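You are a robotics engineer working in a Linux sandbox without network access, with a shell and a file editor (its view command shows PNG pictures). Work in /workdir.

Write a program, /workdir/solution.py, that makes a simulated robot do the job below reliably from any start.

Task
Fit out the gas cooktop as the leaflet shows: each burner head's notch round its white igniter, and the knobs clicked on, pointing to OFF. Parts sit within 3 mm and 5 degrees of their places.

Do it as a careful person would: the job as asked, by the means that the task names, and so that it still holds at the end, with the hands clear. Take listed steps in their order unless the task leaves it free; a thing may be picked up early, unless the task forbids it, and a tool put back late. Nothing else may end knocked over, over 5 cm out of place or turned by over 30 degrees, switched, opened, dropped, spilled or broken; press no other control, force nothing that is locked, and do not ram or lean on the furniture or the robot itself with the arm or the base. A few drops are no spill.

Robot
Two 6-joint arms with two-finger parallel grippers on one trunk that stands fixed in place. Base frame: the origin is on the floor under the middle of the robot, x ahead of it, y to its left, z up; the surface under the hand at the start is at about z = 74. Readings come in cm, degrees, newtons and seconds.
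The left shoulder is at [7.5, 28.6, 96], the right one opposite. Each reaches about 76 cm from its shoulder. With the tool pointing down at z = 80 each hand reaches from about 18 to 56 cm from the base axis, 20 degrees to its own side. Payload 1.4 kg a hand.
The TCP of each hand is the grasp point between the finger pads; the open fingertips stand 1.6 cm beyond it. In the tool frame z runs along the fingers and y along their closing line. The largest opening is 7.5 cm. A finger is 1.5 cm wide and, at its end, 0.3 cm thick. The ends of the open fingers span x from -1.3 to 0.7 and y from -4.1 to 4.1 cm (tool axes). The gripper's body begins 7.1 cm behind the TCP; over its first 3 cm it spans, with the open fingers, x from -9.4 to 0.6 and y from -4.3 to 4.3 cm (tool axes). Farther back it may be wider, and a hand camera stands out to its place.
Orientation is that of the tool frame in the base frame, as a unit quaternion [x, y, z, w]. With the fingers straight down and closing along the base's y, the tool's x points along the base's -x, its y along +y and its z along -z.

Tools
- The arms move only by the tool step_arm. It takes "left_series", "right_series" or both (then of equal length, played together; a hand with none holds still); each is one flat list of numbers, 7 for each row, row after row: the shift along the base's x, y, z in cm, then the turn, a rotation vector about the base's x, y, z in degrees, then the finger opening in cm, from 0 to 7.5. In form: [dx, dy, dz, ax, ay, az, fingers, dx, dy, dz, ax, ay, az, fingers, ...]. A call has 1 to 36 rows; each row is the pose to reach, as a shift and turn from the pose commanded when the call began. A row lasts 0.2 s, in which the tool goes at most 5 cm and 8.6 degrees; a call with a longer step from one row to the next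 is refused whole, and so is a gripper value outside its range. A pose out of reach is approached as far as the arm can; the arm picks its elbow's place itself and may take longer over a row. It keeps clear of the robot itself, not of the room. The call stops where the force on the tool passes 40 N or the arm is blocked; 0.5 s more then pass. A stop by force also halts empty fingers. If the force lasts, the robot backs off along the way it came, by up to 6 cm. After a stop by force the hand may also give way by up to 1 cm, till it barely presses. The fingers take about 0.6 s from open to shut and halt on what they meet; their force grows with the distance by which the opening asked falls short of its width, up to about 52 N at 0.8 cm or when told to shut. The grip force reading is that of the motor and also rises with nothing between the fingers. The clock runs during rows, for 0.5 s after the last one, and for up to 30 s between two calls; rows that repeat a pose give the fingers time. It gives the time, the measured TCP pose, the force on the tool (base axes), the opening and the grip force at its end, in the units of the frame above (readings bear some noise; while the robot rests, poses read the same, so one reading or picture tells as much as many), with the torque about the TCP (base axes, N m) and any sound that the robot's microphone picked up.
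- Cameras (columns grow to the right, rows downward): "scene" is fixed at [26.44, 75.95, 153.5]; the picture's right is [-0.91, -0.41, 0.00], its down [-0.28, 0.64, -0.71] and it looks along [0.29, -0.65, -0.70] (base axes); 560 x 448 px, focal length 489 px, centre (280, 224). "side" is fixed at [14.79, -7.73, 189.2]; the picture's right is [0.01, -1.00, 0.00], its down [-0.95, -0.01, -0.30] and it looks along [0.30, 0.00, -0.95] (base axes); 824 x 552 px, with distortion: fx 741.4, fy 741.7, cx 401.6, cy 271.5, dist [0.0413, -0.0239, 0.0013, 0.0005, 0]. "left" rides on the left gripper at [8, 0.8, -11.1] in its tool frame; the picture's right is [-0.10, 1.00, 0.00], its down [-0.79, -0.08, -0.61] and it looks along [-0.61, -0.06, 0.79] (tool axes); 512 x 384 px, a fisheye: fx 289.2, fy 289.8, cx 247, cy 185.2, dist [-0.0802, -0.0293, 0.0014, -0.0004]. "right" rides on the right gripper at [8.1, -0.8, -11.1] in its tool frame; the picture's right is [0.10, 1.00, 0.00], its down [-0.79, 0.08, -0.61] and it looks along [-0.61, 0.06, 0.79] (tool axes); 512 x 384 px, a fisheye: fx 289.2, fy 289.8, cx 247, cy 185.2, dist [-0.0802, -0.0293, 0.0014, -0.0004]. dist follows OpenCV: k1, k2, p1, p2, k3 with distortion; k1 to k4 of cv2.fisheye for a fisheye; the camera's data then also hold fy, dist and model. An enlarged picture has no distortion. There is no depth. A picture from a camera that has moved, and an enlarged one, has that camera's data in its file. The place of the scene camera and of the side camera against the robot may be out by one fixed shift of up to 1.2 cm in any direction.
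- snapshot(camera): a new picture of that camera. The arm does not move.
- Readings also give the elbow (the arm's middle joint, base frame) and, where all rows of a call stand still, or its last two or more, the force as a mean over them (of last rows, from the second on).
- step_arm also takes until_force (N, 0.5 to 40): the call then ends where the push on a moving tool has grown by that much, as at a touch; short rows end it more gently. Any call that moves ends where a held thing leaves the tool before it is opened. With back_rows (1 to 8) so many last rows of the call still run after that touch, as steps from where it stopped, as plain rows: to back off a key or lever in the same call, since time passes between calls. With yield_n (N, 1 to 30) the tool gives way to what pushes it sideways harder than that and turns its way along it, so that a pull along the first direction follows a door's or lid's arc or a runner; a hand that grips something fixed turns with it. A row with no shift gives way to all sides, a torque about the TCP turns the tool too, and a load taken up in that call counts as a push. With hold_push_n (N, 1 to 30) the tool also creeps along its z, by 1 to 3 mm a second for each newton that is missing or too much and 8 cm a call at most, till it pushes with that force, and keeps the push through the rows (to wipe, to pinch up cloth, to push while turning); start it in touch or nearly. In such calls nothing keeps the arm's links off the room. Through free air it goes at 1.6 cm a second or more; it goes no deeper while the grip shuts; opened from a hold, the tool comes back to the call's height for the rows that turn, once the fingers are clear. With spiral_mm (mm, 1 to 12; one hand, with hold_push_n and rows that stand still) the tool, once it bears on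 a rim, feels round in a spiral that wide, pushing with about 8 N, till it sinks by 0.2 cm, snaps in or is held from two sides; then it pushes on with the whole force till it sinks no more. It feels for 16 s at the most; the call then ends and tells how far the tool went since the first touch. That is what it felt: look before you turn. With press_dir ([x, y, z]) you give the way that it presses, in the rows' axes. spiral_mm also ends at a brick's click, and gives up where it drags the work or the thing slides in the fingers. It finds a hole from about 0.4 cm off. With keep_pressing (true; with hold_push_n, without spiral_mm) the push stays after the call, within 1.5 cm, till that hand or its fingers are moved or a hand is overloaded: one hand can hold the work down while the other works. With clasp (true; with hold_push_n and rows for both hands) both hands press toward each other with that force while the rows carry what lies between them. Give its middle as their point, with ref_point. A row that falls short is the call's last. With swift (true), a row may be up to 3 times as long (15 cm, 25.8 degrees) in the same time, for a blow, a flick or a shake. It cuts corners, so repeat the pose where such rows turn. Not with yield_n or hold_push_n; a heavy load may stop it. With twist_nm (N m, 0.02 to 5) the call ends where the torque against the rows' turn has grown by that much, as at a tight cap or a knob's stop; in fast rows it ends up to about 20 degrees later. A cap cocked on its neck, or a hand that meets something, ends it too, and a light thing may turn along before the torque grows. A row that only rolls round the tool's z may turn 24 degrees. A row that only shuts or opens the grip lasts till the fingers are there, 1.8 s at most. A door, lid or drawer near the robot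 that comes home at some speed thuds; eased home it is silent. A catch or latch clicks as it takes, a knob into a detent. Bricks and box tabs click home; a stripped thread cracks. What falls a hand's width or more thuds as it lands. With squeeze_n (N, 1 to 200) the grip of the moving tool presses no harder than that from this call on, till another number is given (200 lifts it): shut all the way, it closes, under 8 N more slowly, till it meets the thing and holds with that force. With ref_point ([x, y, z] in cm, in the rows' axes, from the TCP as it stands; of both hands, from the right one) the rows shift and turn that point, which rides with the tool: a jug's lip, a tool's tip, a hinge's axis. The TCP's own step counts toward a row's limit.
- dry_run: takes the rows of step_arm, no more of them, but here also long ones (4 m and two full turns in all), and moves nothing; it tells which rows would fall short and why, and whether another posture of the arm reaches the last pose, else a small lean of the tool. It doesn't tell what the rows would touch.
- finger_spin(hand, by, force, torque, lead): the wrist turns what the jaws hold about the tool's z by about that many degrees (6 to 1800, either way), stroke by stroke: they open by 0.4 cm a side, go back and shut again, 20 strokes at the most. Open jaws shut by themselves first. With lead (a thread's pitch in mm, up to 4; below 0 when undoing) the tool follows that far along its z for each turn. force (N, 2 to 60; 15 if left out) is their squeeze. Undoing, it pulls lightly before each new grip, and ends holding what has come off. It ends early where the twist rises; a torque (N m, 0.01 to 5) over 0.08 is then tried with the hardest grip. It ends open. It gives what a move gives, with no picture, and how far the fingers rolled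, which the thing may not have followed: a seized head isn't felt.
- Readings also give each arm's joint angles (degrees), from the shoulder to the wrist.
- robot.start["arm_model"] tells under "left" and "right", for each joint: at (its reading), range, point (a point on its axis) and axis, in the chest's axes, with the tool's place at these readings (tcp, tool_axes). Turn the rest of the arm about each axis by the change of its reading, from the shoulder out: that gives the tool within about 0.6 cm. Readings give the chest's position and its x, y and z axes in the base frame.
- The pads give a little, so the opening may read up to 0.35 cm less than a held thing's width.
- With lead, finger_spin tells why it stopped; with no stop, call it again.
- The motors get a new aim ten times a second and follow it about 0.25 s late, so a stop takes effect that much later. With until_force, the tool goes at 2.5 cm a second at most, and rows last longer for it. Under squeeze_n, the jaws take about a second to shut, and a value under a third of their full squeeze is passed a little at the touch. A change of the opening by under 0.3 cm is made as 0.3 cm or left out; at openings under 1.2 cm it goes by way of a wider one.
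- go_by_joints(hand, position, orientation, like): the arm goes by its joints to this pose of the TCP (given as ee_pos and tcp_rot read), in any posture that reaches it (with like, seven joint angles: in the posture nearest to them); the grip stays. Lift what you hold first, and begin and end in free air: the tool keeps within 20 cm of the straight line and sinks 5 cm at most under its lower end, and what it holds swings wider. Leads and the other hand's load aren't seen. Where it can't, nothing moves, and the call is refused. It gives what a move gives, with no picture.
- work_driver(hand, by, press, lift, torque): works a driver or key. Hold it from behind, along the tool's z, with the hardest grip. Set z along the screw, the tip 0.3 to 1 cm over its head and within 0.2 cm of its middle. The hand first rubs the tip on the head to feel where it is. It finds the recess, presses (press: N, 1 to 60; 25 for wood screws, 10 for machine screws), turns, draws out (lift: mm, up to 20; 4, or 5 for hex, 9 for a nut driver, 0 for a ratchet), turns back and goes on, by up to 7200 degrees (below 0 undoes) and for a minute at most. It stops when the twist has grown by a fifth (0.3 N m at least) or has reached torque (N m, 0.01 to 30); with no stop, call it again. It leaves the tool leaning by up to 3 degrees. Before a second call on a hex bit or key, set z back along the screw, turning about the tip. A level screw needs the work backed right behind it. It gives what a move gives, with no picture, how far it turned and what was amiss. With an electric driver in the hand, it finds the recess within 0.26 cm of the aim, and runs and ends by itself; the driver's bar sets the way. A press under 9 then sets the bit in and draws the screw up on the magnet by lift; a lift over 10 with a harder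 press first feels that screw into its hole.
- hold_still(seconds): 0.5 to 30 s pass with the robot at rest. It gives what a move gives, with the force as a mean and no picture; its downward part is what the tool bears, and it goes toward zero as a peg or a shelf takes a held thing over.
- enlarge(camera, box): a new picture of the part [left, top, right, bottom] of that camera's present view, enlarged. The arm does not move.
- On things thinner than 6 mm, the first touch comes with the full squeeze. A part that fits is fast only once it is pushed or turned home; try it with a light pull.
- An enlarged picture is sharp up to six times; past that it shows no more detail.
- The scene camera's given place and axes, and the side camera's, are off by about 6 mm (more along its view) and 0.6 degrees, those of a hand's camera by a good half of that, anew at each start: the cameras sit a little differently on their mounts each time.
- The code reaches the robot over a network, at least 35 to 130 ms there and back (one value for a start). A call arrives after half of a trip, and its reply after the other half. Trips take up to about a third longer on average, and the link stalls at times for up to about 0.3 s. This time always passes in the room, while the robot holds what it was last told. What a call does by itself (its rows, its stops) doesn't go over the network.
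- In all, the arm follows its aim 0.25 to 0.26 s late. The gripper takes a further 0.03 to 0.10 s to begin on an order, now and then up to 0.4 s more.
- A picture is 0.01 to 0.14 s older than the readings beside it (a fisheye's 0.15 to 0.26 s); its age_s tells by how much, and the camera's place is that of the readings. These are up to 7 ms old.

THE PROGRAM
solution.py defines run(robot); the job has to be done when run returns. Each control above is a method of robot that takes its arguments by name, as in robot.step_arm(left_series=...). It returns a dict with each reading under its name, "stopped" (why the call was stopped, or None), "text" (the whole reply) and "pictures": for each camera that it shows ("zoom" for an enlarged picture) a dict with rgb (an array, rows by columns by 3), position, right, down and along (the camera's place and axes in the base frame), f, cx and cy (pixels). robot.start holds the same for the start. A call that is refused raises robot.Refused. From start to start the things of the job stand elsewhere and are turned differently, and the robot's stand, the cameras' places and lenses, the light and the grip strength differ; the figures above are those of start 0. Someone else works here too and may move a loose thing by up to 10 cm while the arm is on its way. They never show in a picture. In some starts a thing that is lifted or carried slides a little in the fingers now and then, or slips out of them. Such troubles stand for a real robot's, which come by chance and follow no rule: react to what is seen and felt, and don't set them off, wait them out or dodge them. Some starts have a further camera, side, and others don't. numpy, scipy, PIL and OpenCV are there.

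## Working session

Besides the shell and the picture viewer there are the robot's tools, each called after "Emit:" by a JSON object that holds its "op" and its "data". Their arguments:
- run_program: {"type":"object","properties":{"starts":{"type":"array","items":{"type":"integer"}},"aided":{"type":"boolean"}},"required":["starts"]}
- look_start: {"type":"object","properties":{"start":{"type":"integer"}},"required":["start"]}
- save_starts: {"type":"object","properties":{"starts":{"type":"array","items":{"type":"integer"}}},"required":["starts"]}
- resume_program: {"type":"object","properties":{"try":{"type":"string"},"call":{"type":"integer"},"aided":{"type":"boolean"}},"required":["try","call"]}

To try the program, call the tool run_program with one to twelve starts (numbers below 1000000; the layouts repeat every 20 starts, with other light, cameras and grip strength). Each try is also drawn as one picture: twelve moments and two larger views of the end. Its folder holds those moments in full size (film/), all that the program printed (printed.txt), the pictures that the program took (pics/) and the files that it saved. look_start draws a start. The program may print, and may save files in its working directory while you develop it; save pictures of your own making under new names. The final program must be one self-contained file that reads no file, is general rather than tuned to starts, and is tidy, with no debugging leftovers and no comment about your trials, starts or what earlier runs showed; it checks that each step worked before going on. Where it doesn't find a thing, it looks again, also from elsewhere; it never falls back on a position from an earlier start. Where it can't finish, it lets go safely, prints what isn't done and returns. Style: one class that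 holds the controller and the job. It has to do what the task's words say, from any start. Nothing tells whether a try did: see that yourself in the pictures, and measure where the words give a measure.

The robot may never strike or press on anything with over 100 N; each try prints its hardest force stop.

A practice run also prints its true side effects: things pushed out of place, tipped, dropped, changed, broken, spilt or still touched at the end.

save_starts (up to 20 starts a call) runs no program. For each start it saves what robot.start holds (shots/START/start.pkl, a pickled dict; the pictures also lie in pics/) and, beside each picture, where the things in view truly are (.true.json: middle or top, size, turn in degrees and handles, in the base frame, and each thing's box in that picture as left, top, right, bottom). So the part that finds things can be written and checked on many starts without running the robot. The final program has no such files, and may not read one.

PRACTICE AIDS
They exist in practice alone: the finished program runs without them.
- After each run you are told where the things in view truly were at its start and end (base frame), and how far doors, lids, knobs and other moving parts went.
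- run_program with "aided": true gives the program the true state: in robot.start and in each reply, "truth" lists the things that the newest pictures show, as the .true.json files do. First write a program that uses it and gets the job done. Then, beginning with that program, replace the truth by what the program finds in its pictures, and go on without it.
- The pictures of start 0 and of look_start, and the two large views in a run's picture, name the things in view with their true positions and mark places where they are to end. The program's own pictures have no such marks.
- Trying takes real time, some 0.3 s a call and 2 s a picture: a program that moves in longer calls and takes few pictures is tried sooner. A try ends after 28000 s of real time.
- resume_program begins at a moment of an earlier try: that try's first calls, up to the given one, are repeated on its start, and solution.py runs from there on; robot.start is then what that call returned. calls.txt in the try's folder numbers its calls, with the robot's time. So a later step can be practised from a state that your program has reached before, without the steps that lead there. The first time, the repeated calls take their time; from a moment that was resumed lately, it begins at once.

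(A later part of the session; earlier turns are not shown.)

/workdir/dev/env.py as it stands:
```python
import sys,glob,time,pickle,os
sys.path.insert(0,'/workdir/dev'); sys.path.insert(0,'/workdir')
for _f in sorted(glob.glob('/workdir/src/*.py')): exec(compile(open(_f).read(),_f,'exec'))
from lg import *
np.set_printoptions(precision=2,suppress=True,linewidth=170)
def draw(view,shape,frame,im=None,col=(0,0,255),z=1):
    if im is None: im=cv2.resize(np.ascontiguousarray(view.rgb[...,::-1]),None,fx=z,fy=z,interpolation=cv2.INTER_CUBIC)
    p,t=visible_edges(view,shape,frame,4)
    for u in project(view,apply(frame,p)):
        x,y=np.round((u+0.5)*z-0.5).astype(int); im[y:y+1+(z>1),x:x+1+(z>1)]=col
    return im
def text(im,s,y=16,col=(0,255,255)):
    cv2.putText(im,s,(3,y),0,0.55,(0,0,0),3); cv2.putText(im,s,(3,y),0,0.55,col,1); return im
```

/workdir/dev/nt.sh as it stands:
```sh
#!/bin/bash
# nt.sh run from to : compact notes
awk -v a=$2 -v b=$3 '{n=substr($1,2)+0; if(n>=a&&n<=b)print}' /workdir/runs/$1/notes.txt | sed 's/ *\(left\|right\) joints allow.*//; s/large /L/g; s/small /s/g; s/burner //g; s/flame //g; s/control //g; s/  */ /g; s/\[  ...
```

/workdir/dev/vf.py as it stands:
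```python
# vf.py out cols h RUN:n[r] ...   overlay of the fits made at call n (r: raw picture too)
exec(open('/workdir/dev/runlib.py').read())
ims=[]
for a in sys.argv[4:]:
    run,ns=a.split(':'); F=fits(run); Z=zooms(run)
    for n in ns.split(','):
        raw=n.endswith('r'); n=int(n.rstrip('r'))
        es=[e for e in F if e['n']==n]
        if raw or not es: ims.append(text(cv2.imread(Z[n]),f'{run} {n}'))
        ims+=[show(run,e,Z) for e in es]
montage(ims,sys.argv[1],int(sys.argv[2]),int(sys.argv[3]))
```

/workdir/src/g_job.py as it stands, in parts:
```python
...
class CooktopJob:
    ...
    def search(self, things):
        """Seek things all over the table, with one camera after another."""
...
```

```bash
cd /workdir && cat dev/runlib.py; cat > dev/yawb.py <<'EOF'
import re,glob,sys,numpy as np
for d in sorted(sum([glob.glob(f'runs/{r}_start*') for r in sys.argv[2:]],[])):
    L=open(d+'/notes.txt').read().split('\n'); ctx=None; out=None
    for l in L:
        m=re.search(r'\]\s+insert (.*) \(.* y([-\d.]+)',l)
        if m: ctx=m.group(1) if sys.argv[1] in m.group(1) else None; gy=float(m.group(2)); out=[]; h=None
        if not ctx: continue
        m=re.search(r'travel (\w+) T\(.* h([-\d.]+) t([\d.]+)',l)
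        if m and h is None: h=m.groups()
        m=re.search(r'held \(.* y([-\d.]+) l.*truth.* y([-\d]+)',l)
        if m: out.append(f'{float(m.group(1))-gy:.1f}/{m.group(2)}')
        if '=>' in l or 'TROUBLE' in l:
            m=re.search(r" y([-\d.]+) l.*truth.* y([-\d]+)",l)
            print(d[9:],l.split()[0],ctx[:5],h,' '.join(out[-5:]),'=>',(f'{float(m.group(1))-gy:.1f}/{m.group(2)}' if m else 'TROUBLE')); ctx=None
EOF
python3 dev/yawb.py knob 018; python3 dev/yawb.py head 018
```

```text
exec(open('/workdir/dev/env.py').read())
KINDS={k.name:k for k in ROUND_KINDS+[GRATE,STRIP,LEAFLET,COOKTOP]}
def zooms(run):
    calls=[l.split() for l in open(f'/workdir/runs/{run}/calls.txt') if l[0].isdigit()]
    ns=[int(c[0]) for c in calls if c[3].startswith('enlarge')]
    fs=sorted(glob.glob(f'/workdir/runs/{run}/pics/*_zoom.png'),key=lambda s:int(os.path.basename(s).split('_')[0]))
    return dict(zip(ns[len(ns)-len(fs):],fs))
def fits(run): return pickle.load(open(f'/workdir/runs/{run}/fits.pkl','rb'))
def view_of(run,v,Z=None):
    Z=Z or zooms(run)
    rgb=cv2.imread(Z[v['n']])[...,::-1]
    return SimpleNamespace(rgb=np.ascontiguousarray(rgb),frame=v['frame'],f=v['f'],size=np.array(rgb.shape[1::-1]),centre=v['centre'],cache={},
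        screens=[(KINDS[s].shape if isinstance(s,str) else s,F) for s,F in v['screens']],n=v['n'])
def shape_of(e): return e['shape'] or KINDS[e['name']].shape
def show(run,e,Z=None,raw=False):
    v=view_of(run,e['views'][0],Z)
    im=np.ascontiguousarray(v.rgb[...,::-1]).copy()
    if not raw: im=draw(v,shape_of(e),e['fit'].pose)
    return text(im,f"{run} {e['n']} {e['name']} s{e['fit'].score:.2f}")
start101 [534] contr ('left', '40.3', '24.8') -0.2/-1 0.2/0 0.3/0 0.5/0 0.2/-1 => 0.1/-1
start101 [575] contr ('left', '-9.5', '40.1') 2.4/4 -0.2/1 0.0/1 0.1/1 0.2/1 => 1.3/1
start103 [458] contr ('left', '-89.7', '15.0') -1.6/-1 -0.1/1 0.1/1 0.2/1 0.4/1 => 0.3/1
start103 [494] contr ('left', '-90.0', '15.5') 0.4/1 -0.2/1 0.1/1 0.1/1 0.0/1 => 0.4/1
start104 [499] contr ('left', '-58.8', '20.3') 0.1/1 -0.6/1 -0.2/1 -0.1/1 -0.2/2 => 0.5/2
start104 [537] contr ('left', '29.4', '20.3') 0.0/0 0.2/0 0.2/-1 0.1/-1 0.1/-1 => -0.1/-1
start105 [426] contr ('left', '-30.0', '20.1') -1.0/0 0.0/1 0.1/1 -0.1/1 -0.2/1 => 0.7/1
start105 [455] contr ('left', '-41.0', '55.0') 0.2/3 0.0/2 0.1/2 0.0/3 => TROUBLE
start105 [530] contr ('right', '29.5', '25.0') 0.0/-1 0.1/-1 0.2/-1 0.5/-1 0.5/-1 => -0.1/-1
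start106 [404] contr ('left', '40.6', '30.1') -0.5/0 0.2/-1 0.0/-1 0.4/-1 0.2/-1 => -0.3/-1
start106 [431] contr ('left', '-73.3', '44.7') 0.8/8 1.2/8 1.0/6 0.3/6 => TROUBLE
start106 [491] contr ('right', '30.6', '20.2') -0.7/-2 0.2/-1 0.1/0 0.5/0 0.7/0 => 0.1/0
start107 [340] contr ('left', '-79.0', '25.1') 3.7/2 -3.4/-2 2.6/1 2.7/1 2.9/2 => 0.4/2
start107 [376] contr ('left', '-18.8', '30.8') 0.5/1 -0.6/0 0.0/1 0.4/1 0.1/0 => 0.0/0
start108 [394] contr ('left', '-20.2', '25.0') 0.1/1 -2.0/-2 0.0/0 -0.3/0 -0.4/0 => -0.4/0
start108 [433] contr ('left', '-48.9', '35.0') 0.0/1 0.0/1 0.0/1 -1.0/1 -1.4/1 => -0.3/1
start110 [372] contr ('left', '-39.7', '15.2') 0.2/2 -0.1/1 -0.2/1 0.3/1 => 0.6/1
start110 [441] contr ('right', '-0.4', '25.5') 0.6/0 -1.5/-2 -0.1/0 0.1/0 0.3/0 => 0.5/0
start111 [412] contr ('left', '-81.4', '25.3') -1.0/1 0.3/2 0.5/2 2.5/2 1.2/2 => 0.5/2
start111 [457] contr ('right', '89.9', '30.3') 0.0/-2 0.5/-2 0.6/-2 0.0/-3 -0.5/-3 => -1.9/-3
start112 [491] contr ('left', '-30.0', '25.0') 0.0/1 -0.2/1 0.3/1 0.2/1 0.0/1 => 1.0/1
start112 [521] contr ('right', '119.3', '35.0') 0.7/-2 0.1/-3 -0.2/-3 0.3/-3 => TROUBLE
start112 [579] contr ('left', '-39.9', '20.1') -0.4/0 0.2/1 0.3/1 0.3/1 -0.6/1 => TROUBLE
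start112 [624] contr ('left', '-18.9', '20.5') 0.3/1 0.0/0 -0.2/0 0.0/1 -0.4/0 => 0.0/1
start113 [373] contr ('left', '-90.5', '14.5') -0.5/1 0.2/0 0.7/0 0.2/1 -0.3/1 => -0.2/1
start113 [413] contr ('left', '-40.2', '15.0') -0.5/0 -0.1/0 0.0/1 -0.1/1 0.2/1 => 0.0/1
start116 [539] contr ('left', '-39.7', '25.2') -0.3/1 0.1/1 -0.4/1 -0.1/1 -0.4/1 => 0.4/1
start116 [574] contr ('left', '-58.2', '35.2') -0.7/3 -0.1/3 0.2/3 0.5/3 0.1/3 => 1.5/3
start101 [102] large ('left', '-19.7', '40.2') -0.6/0 -0.1/0 0.2/0 0.3/0 => 0.3/0
start101 [163] small ('right', '30.0', '45.0') -0.4/-1 -0.1/0 0.2/0 0.2/0 => 0.4/0
start103 [113] large ('left', '-70.1', '30.1') -0.6/-1 -0.1/0 0.4/0 -0.2/0 -0.4/0 => -0.3/0
start103 [210] small ('left', '-29.8', '35.1') 0.5/0 -0.7/-1 -0.8/-1 => -1.0/-1
start104 [105] large ('left', '-20.3', '24.9') -0.2/1 -0.2/0 0.3/0 0.5/0 => 0.5/0
start104 [189] small ('right', '-0.3', '39.6') 0.4/1 -0.8/-1 0.2/0 0.1/0 => 0.1/0
start105 [95] large ('left', '-20.1', '40.1') 0.7/1 -0.7/-1 -0.1/0 -0.1/0 => 0.0/0
start105 [129] small ('right', '20.1', '45.0') 0.3/0 -0.9/-1 0.1/0 0.7/0 0.6/0 => 0.6/0
start106 [105] large ('left', '-51.9', '45.3') 0.0/136 0.6/136 -0.1/135 0.6/136 0.0/136 => TROUBLE
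start106 [154] large ('left', '30.4', '35.1') -0.5/0 0.3/0 -0.1/0 -0.1/0 => -0.2/0
start106 [186] small ('right', '-29.6', '35.3') 0.3/0 -0.3/-1 0.0/0 0.1/0 => -0.1/0
start107 [74] large ('left', '30.4', '34.9') -0.3/-1 0.3/0 -0.1/0 0.1/0 => 0.0/0
start107 [128] small ('left', '-50.0', '50.1') -0.2/1 0.2/0 -0.2/0 -0.4/0 => -0.2/0
start108 [77] large ('left', '-60.0', '39.9') -0.4/0 -0.1/-1 0.4/0 -0.1/-1 0.0/-1 => -0.8/-1
start108 [139] small ('right', '-39.8', '40.2') -0.1/-1 0.0/-1 0.2/0 0.1/0 => 0.3/0
start110 [99] large ('left', '-19.9', '30.1') 0.8/1 -0.6/-1 -0.1/0 0.0/0 => 0.0/0
start110 [159] small ('right', '20.2', '35.0') 0.5/0 -0.9/-1 0.0/0 0.1/0 => 0.1/0
start111 [104] large ('left', '-29.8', '34.7') -0.3/0 0.1/0 0.2/0 0.1/0 => -0.1/0
start111 [181] small ('right', '-0.1', '35.0') 0.6/0 -0.6/-1 0.1/0 0.1/0 => 0.1/0
start112 [111] large ('left', '0.0', '24.8')  => TROUBLE
start112 [162] large ('left', '20.4', '45.0') -0.5/0 0.2/0 0.0/0 0.1/0 0.0/0 => 0.3/0
start112 [230] small ('right', '20.2', '34.7') 0.2/0 -0.4/0 0.0/0 0.1/0 => 0.2/0
start113 [70] large ('left', '-50.2', '30.0') 0.2/0 -0.7/-1 0.0/0 -0.1/0 => -0.1/0
start113 [133] small ('left', '-20.1', '40.2') -0.1/0 -0.3/0 0.0/0 => 0.1/0
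start116 [77] large ('left', '-40.2', '34.9') 0.7/1 -0.7/-1 -0.1/0 -0.3/0 -0.1/0 => -0.2/0
start116 [207] small ('right', '50.8', '29.9') 0.0/-86 0.4/-86 -0.4/-86 0.6/-86 1.3/-86 => TROUBLE
start116 [277] small ('right', '-99.5', '0.3') 0.0/-1 -0.2/-1 0.0/-1 0.0/-1 -0.2/-1 => TROUBLE
start116 [319] small ('right', '0.3', '25.2') 0.5/0 -0.9/-1 -0.1/0 -0.1/0 => 0.2/0
```

```bash
cd /workdir && dev/nt.sh 018_start106 20 77 170 | grep -v "~\| err" | grep -i "head\|yaw\|TROUB" | head -70; echo; dev/nt.sh 018_start116 138 176 170 | grep -v "~\| err\|cooktop" | head -50
```

```text
[36] find Lhead s0.71 c292 d[-0.07 0.08 0.01] r[0. -1.3 -0.1] 0.9s
[36] yaw -146 ev3.2
[36] find shead s0.29 c91 d[-0.07 0.6 0.02] r[0. 0.2 -0. ] 0.4s
[36] examine side Lhead (41.92,25.66,74.00 y0.0 l0.0) -> ('(41.82,25.75,74.00 y-145.9 l0.0)', np.float64(0.75), 'truth[-0.32 -0.85 0.05] y-146 l2')
[37] find shead s0.69 c226 d[-0.08 -0.08 0.01] r[0.3 -0.5 -0.2] 1.0s
[37] yaw -178 ev9.5
[37] find Lhead s0.29 c126 d[-0.72 -0.04 -0.01] r[-0.2 -0.3 0. ] 1.0s
[37] examine side shead (29.62,7.83,74.00 y0.0 l0.0) -> ('(29.53,7.75,74.00 y-178.9 l0.0)', np.float64(0.75), 'truth[-0.43 -0.75 -0.05] y-179 l0')
[38] find Lhead s0.42 c185 d[-0.17 -0.01 0. ] r[-0.5 -0.4 -0. ] 0.4s
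[38] yaw 132 ev11.9
[38] find shead s0.37 c121 d[-0.03 -0.03 -0. ] r[-0.1 -0.1 -0. ] 1.1s
[38] yaw 146 ev3.0
[39] find Lhead s0.25 c114 d[-0.86 -0.31 -0.01] r[0. -0.4 0. ] 1.0s
[39] find shead s0.45 c151 d[-0.17 -0.04 -0.01] r[0.2 0. 0.1] 0.9s
[39] yaw 122 ev17.2
[39] yaw 136 ev-4.2
[40] find Lhead s0.31 c136 d[-0.15 -0.06 0.01] r[0.2 -0.1 0.2] 1.0s
[40] yaw -52 ev-0.3
[40] find shead s0.17 c57 d[-1.47 -0.26 -0.03] r[-0. -0.5 -0. ] 0.9s
[41] find Lhead s0.26 c116 d[-0.55 0.28 -0.01] r[0.2 -0.1 -0. ] 0.3s
[41] find shead s0.31 c106 d[-0.15 0.01 0.01] r[-0.1 -0.5 -0.1] 0.3s
[41] yaw 100 ev1.3
[44] yaw -100 ev22.7
[44] find Lhead s0.21 c87 d[-0.36 0.14 -0. ] r[-0. -0. -0.5] 0.6s
[44] find shead s0.30 c93 d[-0.42 0.06 -0. ] r[0.1 -0.3 -0.2] 0.5s
[45] yaw 74 ev22.4
[45] find Lhead s0.21 c85 d[-0.35 0.05 -0.01] r[-0.2 0.1 0.1] 0.5s
[45] find shead s0.28 c86 d[-0.39 0.07 -0.01] r[-0.2 -0.5 0.2] 0.5s
[45] fill Lhead
[47] find Lhead s0.15 c46 d[-0.14 -0. 0.02] r[0.2 0.7 0.3] 0.8s
[47] examine scene Lhead (41.82,25.75,74.00 y-145.9 l0.0) -> None
[48] find Lhead s0.74 c305 d[-0.02 0.02 0.01] r[0.8 1.2 -0. ] 0.8s
[48] yaw 0 ev0.7
[48] find shead s0.31 c98 d[0.1 0.61 0.03] r[0.3 -0.1 -0. ] 0.5s
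[48] yaw -158 ev3.3
[48] examine side Lhead (41.82,25.75,74.00 y-145.9 l0.0) -> ('(41.82,25.75,74.00 y-145.9 l0.0)', np.float64(0.74), 'truth[-0.32 -0.85 0.05] y-146 l2')
[48] approach left Lhead T(0.17,-0.10,2.38 h150.0 t10.0)
[51] find Lhead s0.70 c338 d[-0.54 -0.67 -0.98] r[-1.2 2.2 -1.6] 1.8s
[51] yaw 0 ev0.5
[51] pick left Lhead T(0.17,-0.10,2.38 h150.0 t10.0)
[53] find Lhead s0.74 c597 d[-0.08 -0.02 0.04] r[0.2 -0.3 0.3] 1.3s
[53] yaw 0 ev1.2
[55] find Lhead s0.79 c617 d[-0.03 0.07 0.02] r[-0.1 0.2 -0.1] 0.5s
[55] yaw -136 ev4.5
[55] !! TROUBLE in pick the Lhead is turned otherwise than it seemed 
[59] find Lhead s0.14 c48 d[-0.03 -0.1 0. ] r[-0.3 -0. 0.1] 0.4s
[59] examine scene Lhead (41.82,25.75,74.00 y76.4 l0.0) -> None
[60] find Lhead s0.54 c223 d[-0.01 -0.02 0.01] r[-0.9 -0.2 -0.1] 0.7s
[60] yaw -110 ev1.5
[60] find shead s0.28 c87 d[-0.39 0.48 0.01] r[-0. -0.1 -0.3] 0.2s
[60] examine side Lhead (41.82,25.75,74.00 y76.4 l0.0) -> ('(41.81,25.74,74.00 y76.3 l0.0)', np.float64(0.54), 'truth[-0.31 -0.84 0.05] y-146 l2')
[60] approach left Lhead T(-0.54,0.64,2.27 h-50.0 t45.0)
[62] find Lhead s0.64 c289 d[-0.42 0.37 0.8 ] r[0.4 0.4 -0.3] 1.1s
[62] yaw 30 ev0.2
[62] pick left Lhead T(-0.54,0.64,2.27 h-50.0 t45.0)
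[64] find Lhead s0.68 c514 d[0.05 -0.04 -0.03] r[-0.1 0.1 0. ] 0.5s
[64] yaw 20 ev4.2
[66] find Lhead s0.69 c576 d[0.01 -0.07 -0.01] r[0. -0. -0.4] 0.3s
[66] yaw 4 ev7.5
[68] find Lhead s0.71 c617 d[-0.02 0.11 0.05] r[0.4 -0. -1. ] 0.5s
[68] yaw -116 ev0.9
[68] insert Lhead (57.98,8.89,77.67 y0.3 l0.0)
[71] find Lhead s0.78 c667 d[0.01 -0.01 -0.02] r[0.1 -0. 0.9] 1.0s
[71] yaw 10 ev3.4
[74] find Lhead s0.78 c416 d[0.01 0. 0. ] r[-0.1 -0. 0.1] 0.2s
[74] yaw 0 ev4.0
[76] find Lhead s0.76 c411 d[0.03 0.03 0.03] r[-0. 0. -0.1] 1.0s
[76] yaw -10 ev4.5

[138] sink left 2.70
[141] -> False
[142] find shead s0.78 c580 d[0.02 0.08 0. ] r[-0. 0.1 -0. ] 0.4s
[142] yaw 164 ev1.7
[142] held (36.48,-6.05,74.75 y-80.1 l2.0) in tool [1.19 0.03 2.16] [-0.83 -0. -0.56] truth[0.66 0.86 -0.7 ] y-169 l2
[142] release
[145] find shead s0.83 c615 d[0.13 -0.12 0.06] r[0.7 -0.2 0. ] 0.7s
[145] yaw 162 ev0.6
[145] => [('shead', '(36.49,-6.05,74.00 y-80.1 l0.7)', False, 'truth[0.72 0.85 -0.05] y-169 l0')]
[145] check_table
[147] next_move move 0.7 right T(36.09,-5.83,76.39 h-30.1 t30.7) -> T(56.94,-18.27,80.07 h50.0 t30.0) final=True
[147] approach right shead T(-0.28,-0.33,2.40 h50.0 t30.0)
[147] travel left T(14.00,58.00,97.00 h70.0 t0.0)
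[151] travel right T(36.09,-5.83,76.39 h-30.1 t30.7)
[155] find shead s0.73 c273 d[-0.54 0.41 -1. ] r[-1. 1.4 -0.5] 0.2s
[155] yaw -28 ev0.3
[155] pick right shead T(-0.28,-0.33,2.40 h50.0 t30.0)
[157] find shead s0.69 c499 d[-0.12 -0.04 0.04] r[-0. -0.1 -0.1] 0.6s
[157] yaw 140 ev0.7
[159] find shead s0.71 c524 d[-0.15 -0.11 0.01] r[-0. -0. -0.1] 0.7s
[159] yaw -30 ev0.6
[161] find shead s0.71 c565 d[-0.04 -0.03 -0.05] r[-0. 0. -0.1] 0.5s
[161] yaw 180 ev0.1
[163] find shead s0.69 c550 d[0.07 -0.01 0.07] r[0.3 -0. -0.6] 0.5s
[163] yaw 180 ev1.0
[163] held (36.54,-6.09,74.03 y-81.2 l0.8) in tool [0.79 0.03 2.2 ] [-0.5 0. -0.87] truth[0.68 0.89 0.02] y-169 l0
[163] insert shead (57.22,-17.94,77.67 y-0.0 l0.0)
[163] travel right T(56.98,-18.28,79.97 h50.8 t29.9)
[167] find shead s0.65 c533 d[0.05 -0.08 -0.04] r[-0.1 0.2 -0. ] 0.6s
[167] yaw -36 ev3.8
[167] held (57.22,-17.97,82.45 y-1.0 l0.3) in tool [0.84 -0.05 2.22] [-0.5 0. -0.87] truth[-0.12 2.46 -0.4 ] y-89 l4
[168] line_up (57.22,-17.94,77.67 y-0.0 l0.0) 1.35
[170] find shead s0.64 c328 d[0. -0.02 -0.02] r[-0. 0. -0.2] 0.7s
[170] yaw -32 ev0.9
[170] held (56.97,-17.85,79.27 y-0.1 l0.8) in tool [0.86 -0.07 2.23] [-0.5 0. -0.86] truth[0.21 0.85 0.08] y-89 l1
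[172] find shead s0.62 c324 d[0.02 0. 0.04] r[0. -0. -0.6] 0.4s
[172] yaw -30 ev0.8
[172] held (57.21,-18.19,78.94 y-0.4 l0.1) in tool [0.83 -0.08 2.2 ] [-0.5 0. -0.87] truth[0.19 0.98 0.01] y-88 l0
[174] find shead s0.62 c319 d[-0.01 0.04 -0.02] r[-0.1 0. -0.5] 0.2s
[174] yaw -32 ev0.4
[174] held (57.25,-17.98,79.01 y-0.6 l0.4) in tool [0.82 -0.05 2.23] [-0.5 0. -0.86] truth[0.26 0.78 0.04] y-88 l0
[176] find shead s0.63 c324 d[-0.03 -0.03 -0. ] r[0.1 -0. -0.3] 0.2s
[176] yaw -32 ev0.8
[176] held (57.30,-17.94,79.20 y-0.3 l0.3) in tool [0.85 -0.05 2.21] [-0.5 -0. -0.87] truth[0.3 0.94 0.05] y-87 l0
[176] lower (57.22,-17.94,77.67 y-0.0 l0.0)
[176] sink right 1.55
```

```bash
cd /workdir && dev/nt.sh 018_start116 97 138 150 | grep -v "~\| err\|cooktop\|find [Lk]\|find s[rc]" | head -60; python3 dev/vf.py tmp/a.png 4 330 018_start106:36r,55r,66r; python3 dev/vf.py tmp/b.png 4 330 018_start116:115r,176r,257r
```

```text
[97] !! TROUBLE in travel the left arm was stopped: stopped in row 4 (left hand): the held thing left the tool; the commanded pose is now the measured
[97] recover
[97] give_up_held
[97] release
[100] check_table
[102] unconfirmed [('shead', '(47.82,10.88,80.46 y43.1 l0.4)', True)]
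[102] travel left T(14.00,58.00,97.00 h70.0 t0.0)
[103] unconfirmed [('shead', '(47.82,10.88,80.46 y43.1 l0.4)', True)]
[103] survey side [1] [1]
[105] find shead s0.35 c109 d[0.26 0.07 -0.01] r[-0.2 0.1 -0.1] 0.9s
[105] yaw 44 ev13.4
[105] examine side shead (50.00,15.82,74.00 y0.0 l0.0) -> None
[106] find shead s0.68 c216 d[0. -0.27 0.25] r[-7.9 -1. -0.5] 0.4s
[106] yaw -168 ev0.8
[106] examine side shead (50.97,16.43,74.44 y-144.0 l35.0) -> ('(50.75,16.56,74.43 y-142.1 l34.8)', np.float64(0.68), 'truth[0.31 0.89 0.04] y51 l34')
[107] find shead s0.40 c121 d[0.3 -0.41 -1.01] r[-15.7 -13.5 0.6] 0.5s
[107] yaw 78 ev0.6
[107] examine side shead (50.38,15.48,74.24 y120.0 l18.0) -> None
[108] find shead s0.50 c138 d[0.72 -0.53 -0.36] r[-24.5 -21.8 0.3] 0.5s
[108] yaw -166 ev5.4
[108] examine side shead T(50.39,15.82,76.50 h-0.0 t0.0) -> None
[109] find shead s0.68 c216 d[0.42 0.96 0.53] r[28.8 -13.6 1.8] 0.3s
[109] yaw 130 ev1.7
[109] examine side shead (49.57,16.89,74.44 y-72.0 l35.0) -> ('(50.75,16.57,74.43 y-79.2 l34.9)', np.float64(0.68), 'truth[0.31 0.88 0.04] y51 l34')
[110] find shead s0.27 c75 d[0.44 0.88 0.39] r[-3.1 -0.3 -0.3] 0.4s
[110] examine side shead (59.59,1.17,74.24 y144.0 l18.0) -> None
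[111] find shead s0.28 c79 d[0.23 0.17 -1.45] r[-15.8 4.9 0.5] 0.9s
[111] examine side shead T(58.90,1.38,76.50 h-0.0 t0.0) -> None
[112] find shead s0.49 c140 d[-0.55 -0.28 0.19] r[-14.3 25.3 0.1] 1.2s
[112] yaw -128 ev1.0
[112] examine side shead T(48.99,15.34,76.88 h24.0 t60.0) -> None
[112] -> [0]
[112] next_move move 23.4 left T(50.34,16.28,76.78 h-123.5 t16.1) -> T(35.04,-0.00,76.20 h0.0 t50.0) final=False
[112] approach left shead T(-0.90,-0.33,2.20 h20.0 t50.0)
[112] travel left T(50.34,16.28,76.78 h-123.5 t16.1)
[115] find shead s0.64 c308 d[0.41 0.01 0.11] r[0. -0.2 -0. ] 0.6s
[115] yaw -78 ev6.0
[115] !! TROUBLE in approach the shead is turned otherwise than it seemed 
[115] recover
[115] check_table
[117] unconfirmed [('knob', '(37.98,22.35,74.00 y111.9 l0.0)', False)]
[117] travel left T(14.00,58.00,97.00 h70.0 t0.0)
[120] next_move move 33.1 left T(50.39,16.42,76.78 h-121.9 t21.5) -> T(34.99,-6.37,76.13 h20.0 t55.0) final=False
[120] approach left shead T(0.19,-1.05,2.13 h100.0 t55.0)
[120] travel left T(50.39,16.42,76.78 h-121.9 t21.5)
[123] find shead s0.72 c312 d[0.07 -0.09 -0.09] r[0.1 -0.1 -0.8] 0.8s
[123] yaw 2 ev4.9
[123] pick left shead T(0.19,-1.05,2.13 h100.0 t55.0)
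[125] find shead s0.76 c589 d[0.01 -0.04 -0.05] r[0. -0.2 -0. ] 0.5s
[125] yaw 2 ev2.3
[127] find shead s0.80 c500 d[0.02 -0.01 -0.04] r[-0. 0. 0.] 0.9s
[127] yaw 164 ev0.0
[130] find shead s0.76 c576 d[-0.08 0.05 0.11] r[-0.2 0. 0. ] 0.4s
[130] yaw 42 ev0.3
[130] held (50.77,16.43,74.44 y140.2 l34.9) in tool [1.14 0.04 2.15] [-0.83 -0. -0.56] truth[0.29 1.01 0.03] y51 l35
[130] set_down (36.00,-6.00,74.00 y-80.0 l0.0)
[130] travel left T(34.94,-6.42,76.15 h19.9 t55.7)
[136] find shead s0.75 c579 d[-0. -0.11 -0.05] r[-0.1 -0.2 -0. ] 0.9s
[136] yaw 164 ev3.8
[136] held (35.78,-5.84,76.58 y-79.8 l0.1) in tool [1.23 0.06 2.09] [-0.83 0. -0.56] truth[0.82 1.04 -0.33] y-169 l1
```

View /workdir/tmp/a.png

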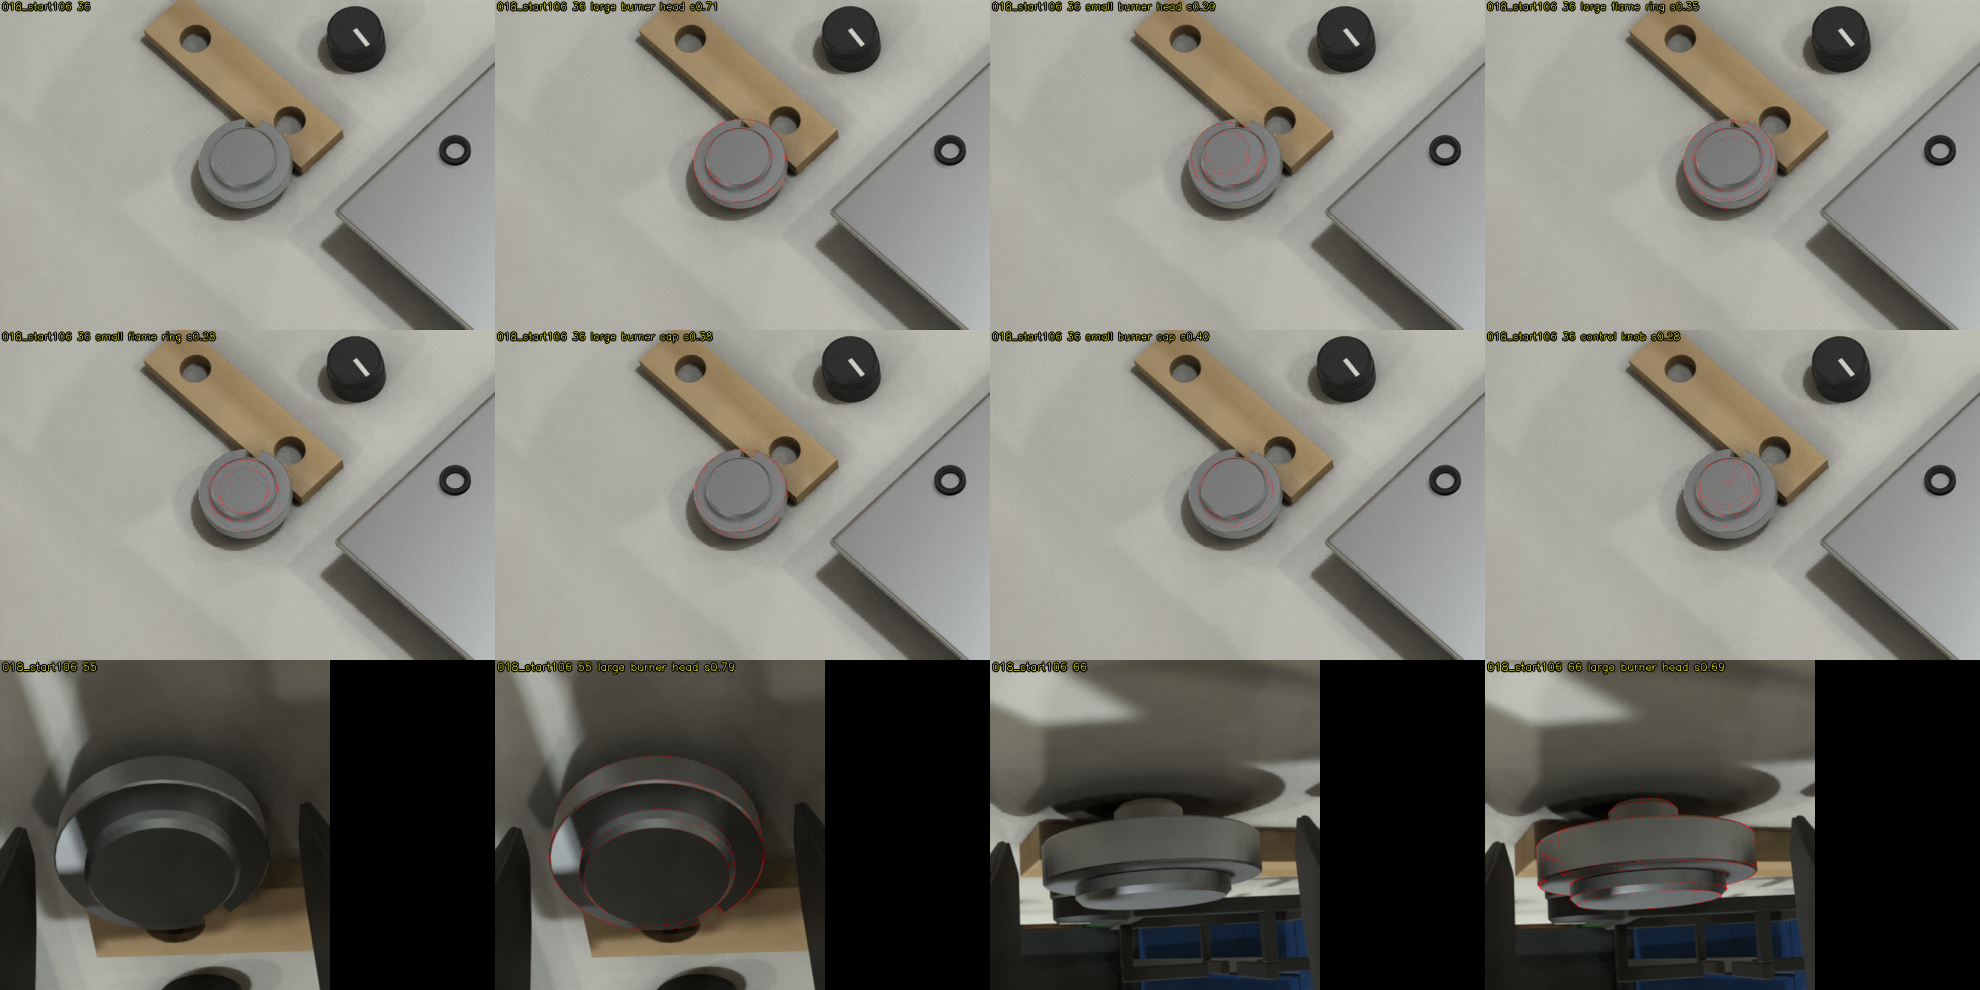

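View /workdir/tmp/b.png

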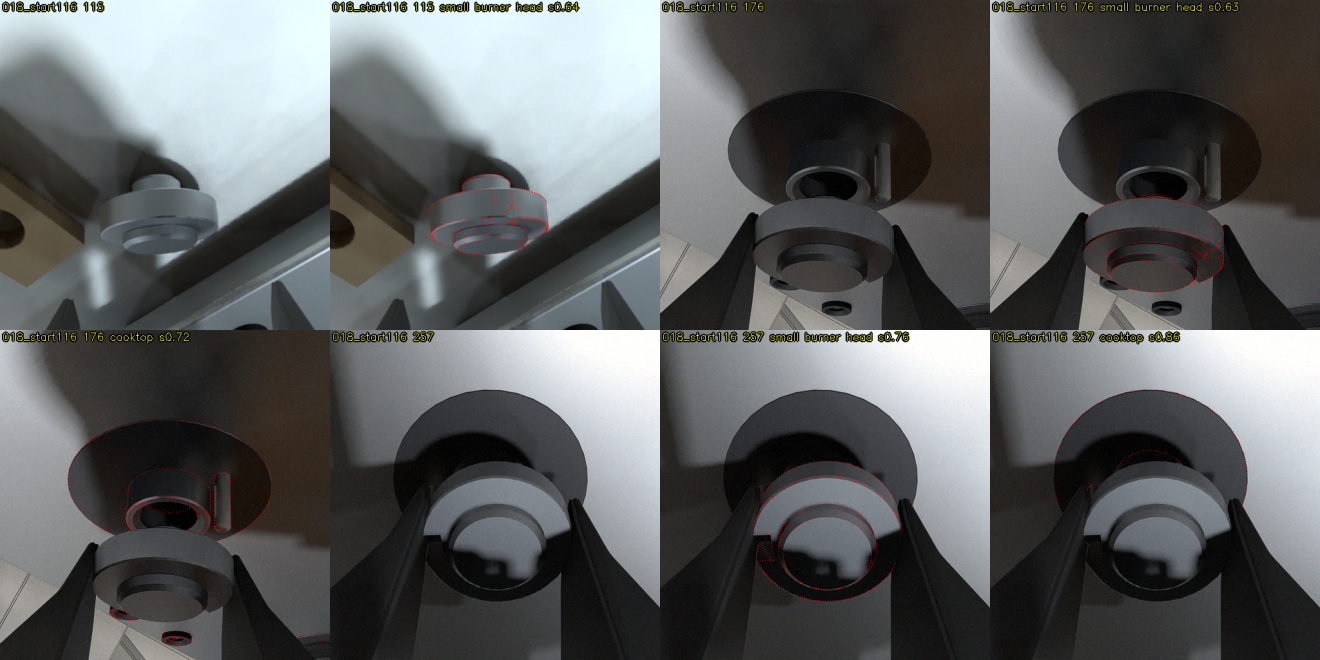

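```bash
cd /workdir && f(){ echo "== $1"; dev/nt.sh $1 $2 $3 ${4:-150} | grep -v "find [Lk].* s0.[0-3]\|find s.* s0.[0-3]\| yaw "; }; f 018_start103 115 138 | grep -v "~" | head -40; f 018_start107 76 99 | head -44
```

```text
== 018_start103
[115] next_move move 1.2 left T(27.47,47.76,76.37 h105.5 t35.0) -> T(56.78,3.48,80.04 h-20.1 t35.0) final=True
[115] approach left shead T(-0.54,0.20,2.37 h-20.0 t35.0)
[116] travel left T(27.47,47.76,76.37 h105.5 t35.0)
[121] find shead s0.71 c249 d[3.26 -2.27 0.49] r[-3.8 -5.8 -0.7] 0.5s
[122] find shead s0.67 c147 d[3.21 -2.25 0.52] r[-3.8 -5.5 -0.8] 0.7s
[122] !! TROUBLE in approach the shead is not where it was 
[122] recover
[122] check_table
[124] unconfirmed [('shead', '(27.32,48.31,74.00 y125.5 l0.0)', True)]
[124] travel left T(14.00,58.00,97.00 h70.0 t0.0)
[125] unconfirmed [('shead', '(27.32,48.31,74.00 y125.5 l0.0)', True)]
[125] survey side [1] [1]
[127] find shead s0.70 c379 d[0.05 0.14 0.06] r[-0. 0.1 0.2] 0.3s
[127] examine side shead (27.12,48.12,74.00 y0.0 l0.0) -> ('(27.19,48.22,74.00 y125.4 l0.0)', np.float64(0.79), 'truth[0.21 -0.42 -0.05] y125 l0')
[127] -> [0]
[128] find shead s0.81 c190 d[0.02 -0.17 -0.01] r[-0.1 -0. -0.1] 0.3s
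[128] find sring s0.43 c87 d[-0.1 0.34 0.03] r[-1.2 -0.3 0. ] 0.1s
[128] find scap s0.43 c59 d[-0.07 0.22 0.02] r[-0.7 -0. -0. ] 0.1s
[128] examine scene shead (27.19,48.22,74.00 y125.4 l0.0) -> ('(27.32,48.31,74.00 y125.3 l0.0)', np.float64(0.81), 'truth[0.08 -0.51 -0.05] y125 l0')
[128] next_move move 7.5 left T(27.08,47.79,76.37 h65.3 t35.0) -> T(57.03,3.78,80.04 h-60.1 t35.0) final=True
[128] approach left shead T(-0.29,0.50,2.37 h-60.0 t35.0)
[128] travel left T(27.08,47.79,76.37 h65.3 t35.0)
[131] find shead s0.68 c236 d[3.39 -2.16 1.08] r[-3.7 -6. -0.6] 0.4s
[132] find shead s0.70 c148 d[3.4 -2.18 1.15] r[-3.8 -6. -0.2] 1.1s
[132] !! TROUBLE in approach the shead is not where it was 
[132] recover
[132] check_table
[134] unconfirmed [('shead', '(27.32,48.31,74.00 y125.3 l0.0)', True)]
[134] travel left T(14.00,58.00,97.00 h70.0 t0.0)
[135] unconfirmed [('shead', '(27.32,48.31,74.00 y125.3 l0.0)', True)]
[135] survey side [1] [1]
[137] find shead s0.66 c361 d[0.04 -0.06 0.06] r[0. 0.1 0.3] 0.2s
[137] examine side shead (27.13,48.31,74.00 y0.0 l0.0) -> ('(27.19,48.21,74.00 y0.3 l0.0)', np.float64(0.66), 'truth[0.21 -0.41 -0.05] y125 l0')
[137] -> [0]
[138] find shead s0.76 c165 d[0.13 0.11 -0. ] r[0. -0.1 -0. ] 0.3s
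[138] find sring s0.41 c85 d[-0. 0.26 0.03] r[-0.1 0.9 0. ] 0.3s
[138] find scap s0.43 c58 d[0.02 -0.15 -0.02] r[0.3 0.5 -0. ] 0.2s
[138] examine scene shead (27.19,48.21,74.00 y0.3 l0.0) -> ('(27.32,48.31,74.00 y125.5 l0.0)', np.float64(0.82), 'truth[0.08 -0.51 -0.05] y125 l0')
[138] next_move move 10.1 left T(27.18,48.45,76.38 h-44.5 t10.0) -> T(35.88,42.15,76.38 h-50.0 t10.0) final=False
== 018_start107
[76] next_move move 2.6 right T(29.23,19.42,76.37 h34.7 t35.0) -> T(58.12,-11.74,80.04 h69.9 t35.0) final=True
[76] approach right shead T(-0.20,-0.54,2.37 h70.0 t35.0)
[76] travel left T(14.00,58.00,97.00 h70.0 t0.0)
[77] ~l n2 d[0. 0. 1.33] r0.0 got[-0.02 -0.01 1.15] F[-0.9 0.3 -0.1] w7.25/0.1 
[78] ~l n25 d[-31.47 44.99 9.1 ] r39.5 got[-31.56 45.24 9.37] F[-0.7 -0.1 -1.3] w7.25/0.1 
[79] ~l n10 d[-12.78 4.22 3.62] r13.9 got[-12.68 4.01 3.78] F[-0.5 -1.6 -0.9] w7.25/0.0 
[80] ~r n2 d[0. 0. 0.] r0.0 got[0.01 -0.01 0. ] F[0.1 -0.3 -0.1] w6.1/0.1 
[80] travel right T(29.23,19.42,76.37 h34.7 t35.0)
[81] ~r n25 d[20.83 47.36 -8.66] r85.1 got[20.69 47.51 -8.68] F[0.7 0.2 0.2] w6.1/0.0 
[82] ~r n15 d[-5.88 30.09 0. ] r25.0 got[-5.86 29.88 0.16] F[-1.2 -1.4 0.2] w6.1/0.0 
[83] find shead s0.80 c307 d[-0.12 -0.06 0.17] r[0.1 1. 0. ] 0.3s
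[83] err [0.51 0.62 -0.21] [0.61 0.07 -2.77]
[83] pick right shead T(-0.20,-0.54,2.37 h70.0 t35.0)
[84] ~r n9 d[0.18 -0.09 -9.77] r1.4 got[0.25 -0.16 -9.78] F[-0.5 -0.4 0.6] w6.1/0.0 
[85] find shead s0.78 c538 d[-0.41 0.03 -0.01] r[0. 0. 0.2] 0.8s
[85] err [0.82 0.36 -0.19] [0.57 0.04 -2.77]
[86] ~r n7 d[-0.38 0.32 -0.01] r0.4 got[-0.12 -0.14 0.22] F[-0.1 1.4 -0.3] w6.1/0.1 right hand out of reach, approached as far as the arm can: row 1 (
[87] find shead s0.79 c537 d[0. 0.05 0.08] r[0.1 0. -0. ] 0.8s
[87] err [0.8 0.33 -0.27] [0.51 0.08 -2.77]
[88] ~r n7 d[-0.24 0.5 -0.15] r0.6 got[0. 0. 0.01] F[0.1 0.2 -0.4] w6.1/0.0 right hand out of reach, approached as far as the arm can: row 1 (row 1: t
[89] find shead s0.77 c530 d[0.01 0.02 0.01] r[0. -0. -0.] 0.4s
[89] err [0.78 0.32 -0.28] [0.52 0.09 -2.77]
[90] ~r n2 d[-0.22 0.51 -2.66] r0.6 got[-0.01 -0.01 -0.05] F[0.5 1.4 0.6] w6.1/0.0 {'until_force': 15} right hand out of reach, approached as far as t
[91] find shead s0.77 c534 d[-0. -0.03 -0.04] r[-0. 0. 0.] 0.8s
[91] err [0.8 0.34 -0.24] [0.53 0.07 -2.77]
[92] ~r n2 d[-0.23 0.5 -2.64] r0.0 got[-0.01 0. 0. ] F[0.7 -0.1 0.4] w6.1/0.1 right hand out of reach, approached as far as the arm can: row 1 (row 1:
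[93] ~r n2 d[-0.22 0.5 -2.64] r0.0 got[-0.02 -0.03 -0.03] F[-0.5 -1.4 -0.9] w6.1/0.0 right hand out of reach, approached as far as the arm can: row 1 
[93] !! TROUBLE in pick the fingers do not get round the shead 
[93] recover
[94] ~r n2 d[0. 0. 2.19] r0.0 got[0.01 0.01 0.01] F[0.3 -1. -0.7] w6.1/0.0 right hand out of reach, approached as far as the arm can: row 1 (row 1: th
[95] ~r n2 d[0. 0. 2.18] r0.0 got[0. 0. 0.] F[0.2 -1.3 0.7] w6.1/0.1 right hand out of reach, approached as far as the arm can: row 1 (row 1: the arm 
[96] ~r n2 d[0. 0. 2.18] r0.0 got[0.02 0.04 0.04] F[-0.3 -1.1 0.2] w6.1/0.0 right hand out of reach, approached as far as the arm can: row 1 (row 1: t
[97] ~r n2 d[0. 0. 2.14] r0.0 got[-0.01 0.01 0.03] F[0.4 0.1 0.1] w6.1/0.0 right hand out of reach, approached as far as the arm can: row 1 (row 1: th
[97] check_table
[99] next_move move 4.4 left T(29.62,20.70,76.20 h-85.1 t50.0) -> T(57.70,-10.46,79.87 h-50.1 t50.0) final=True
[99] approach left shead T(-0.61,0.73,2.20 h-50.0 t50.0)
[99] travel right T(14.00,-58.00,97.00 h-70.0 t0.0)
```

```bash
cd /workdir && grep -m3 "out of reach" runs/018_start107/notes.txt | cut -c60-520; grep -l "out of reach" runs/01[3-8]*/notes.txt; grep -h "out of reach" runs/01[3-8]*/notes.txt | sed 's/.*out of reach//' | sed 's/[0-9.]\+/N/g' | cut -c1-170 | sort | uniq -c | sort -rn | head; dev/nt.sh 018_start103 8 14 150 | head -20; dev/nt.sh 018_start103 1 8 150 | grep -i "fingers"
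```

```text
22] F[-0.1  1.4 -0.3] w6.1/0.1   right hand out of reach, approached as far as the arm can: row 1 (row 1: the arm would meet the robot's body; short by 0.7 cm and 1.0 degrees)
 F[ 0.1  0.2 -0.4] w6.1/0.0   right hand out of reach, approached as far as the arm can: row 1 (row 1: the arm would meet the robot's body; short by 1.1 cm and 2.0 degrees)
05] F[0.5 1.4 0.6] w6.1/0.0 {'until_force': 15}  right hand out of reach, approached as far as the arm can: row 1 (row 1: the arm would meet the robot's body; short by 2.4 cm and 1.0 degrees)
runs/013_start0/notes.txt
runs/015_start29/notes.txt
runs/015_start9/notes.txt
runs/016_start29/notes.txt
runs/018_start105/notes.txt
runs/018_start106/notes.txt
runs/018_start107/notes.txt
runs/018_start116/notes.txt
     18 , approached as far as the arm can: row N (row N: the arm is stretched; short by N cm and N degrees)
     13 , approached as far as the arm can: row N (row N: the arm would meet the robot's body; short by N cm and N degrees)
      9 , approached as far as the arm can: row N (row N: joint N at its end (N is at the shoulder); short by N cm and N degrees)
      5 , approached as far as the arm can: row N (row N: the arm can't take that pose from this posture; short by N cm and N degrees)
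      4 , approached as far as the arm can: row N (row N: the arm would meet the robot's body; short by N cm and N degrees) | stops so far: N, the hardest at N N
[8] find cooktop s0.80 c840 d[0.46 -0.81 -0.85] r[0.1 0.1 -0.1] 1.8s
[8] -> True
[8] locate_leaflet side
[9] find leaflet s0.60 c329 d[-0.74 -8.96 0.08] r[0.3 0.1 2.4] 1.1s
[9] register scene
[10] find cooktop s0.79 c699 d[-0.16 0.89 0.77] r[0.3 -0.2 0.1] 0.9s
[10] -> True
[10] travel left T(32.21,11.65,104.00 h-35.0 t45.0)
[11] ~l n22 d[17.87 -46.25 7.53] r111.0 got[17.63 -46.44 7.6 ] F[1.1 -0.7 -0.5] w7.5/0.1 
[11] register left
[12] find cooktop s0.70 c409 d[1.75 -2.76 3.71] r[-3.7 -4.3 1.1] 1.6s
[12] err [0.03 1.76 -1.73] [3.66 4.27 -1.13]
[12] -> True
[12] travel left T(14.00,58.00,97.00 h70.0 t0.0)
[13] ~l n24 d[-18. 44.78 -5.34] r110.3 got[-17.96 44.98 -5.25] F[1. -0.2 0. ] w7.5/0.0 
[13] travel right T(32.21,-11.65,104.00 h35.0 t45.0)
[14] ~r n22 d[18.32 46.43 7.04] r111.3 got[18.38 46.53 6.9 ] F[-0.2 -0.9 -0.2] w7.5/0.0 
[14] register right
[2] find fingers s0.85 c181 d[-0.02 0.02 -0.14] r[-0.3 -0.1 0.1] 0.7s
[5] find fingers s0.86 c185 d[0.07 0.26 -0.4 ] r[-0.2 -0.1 -0.1] 1.1s
```

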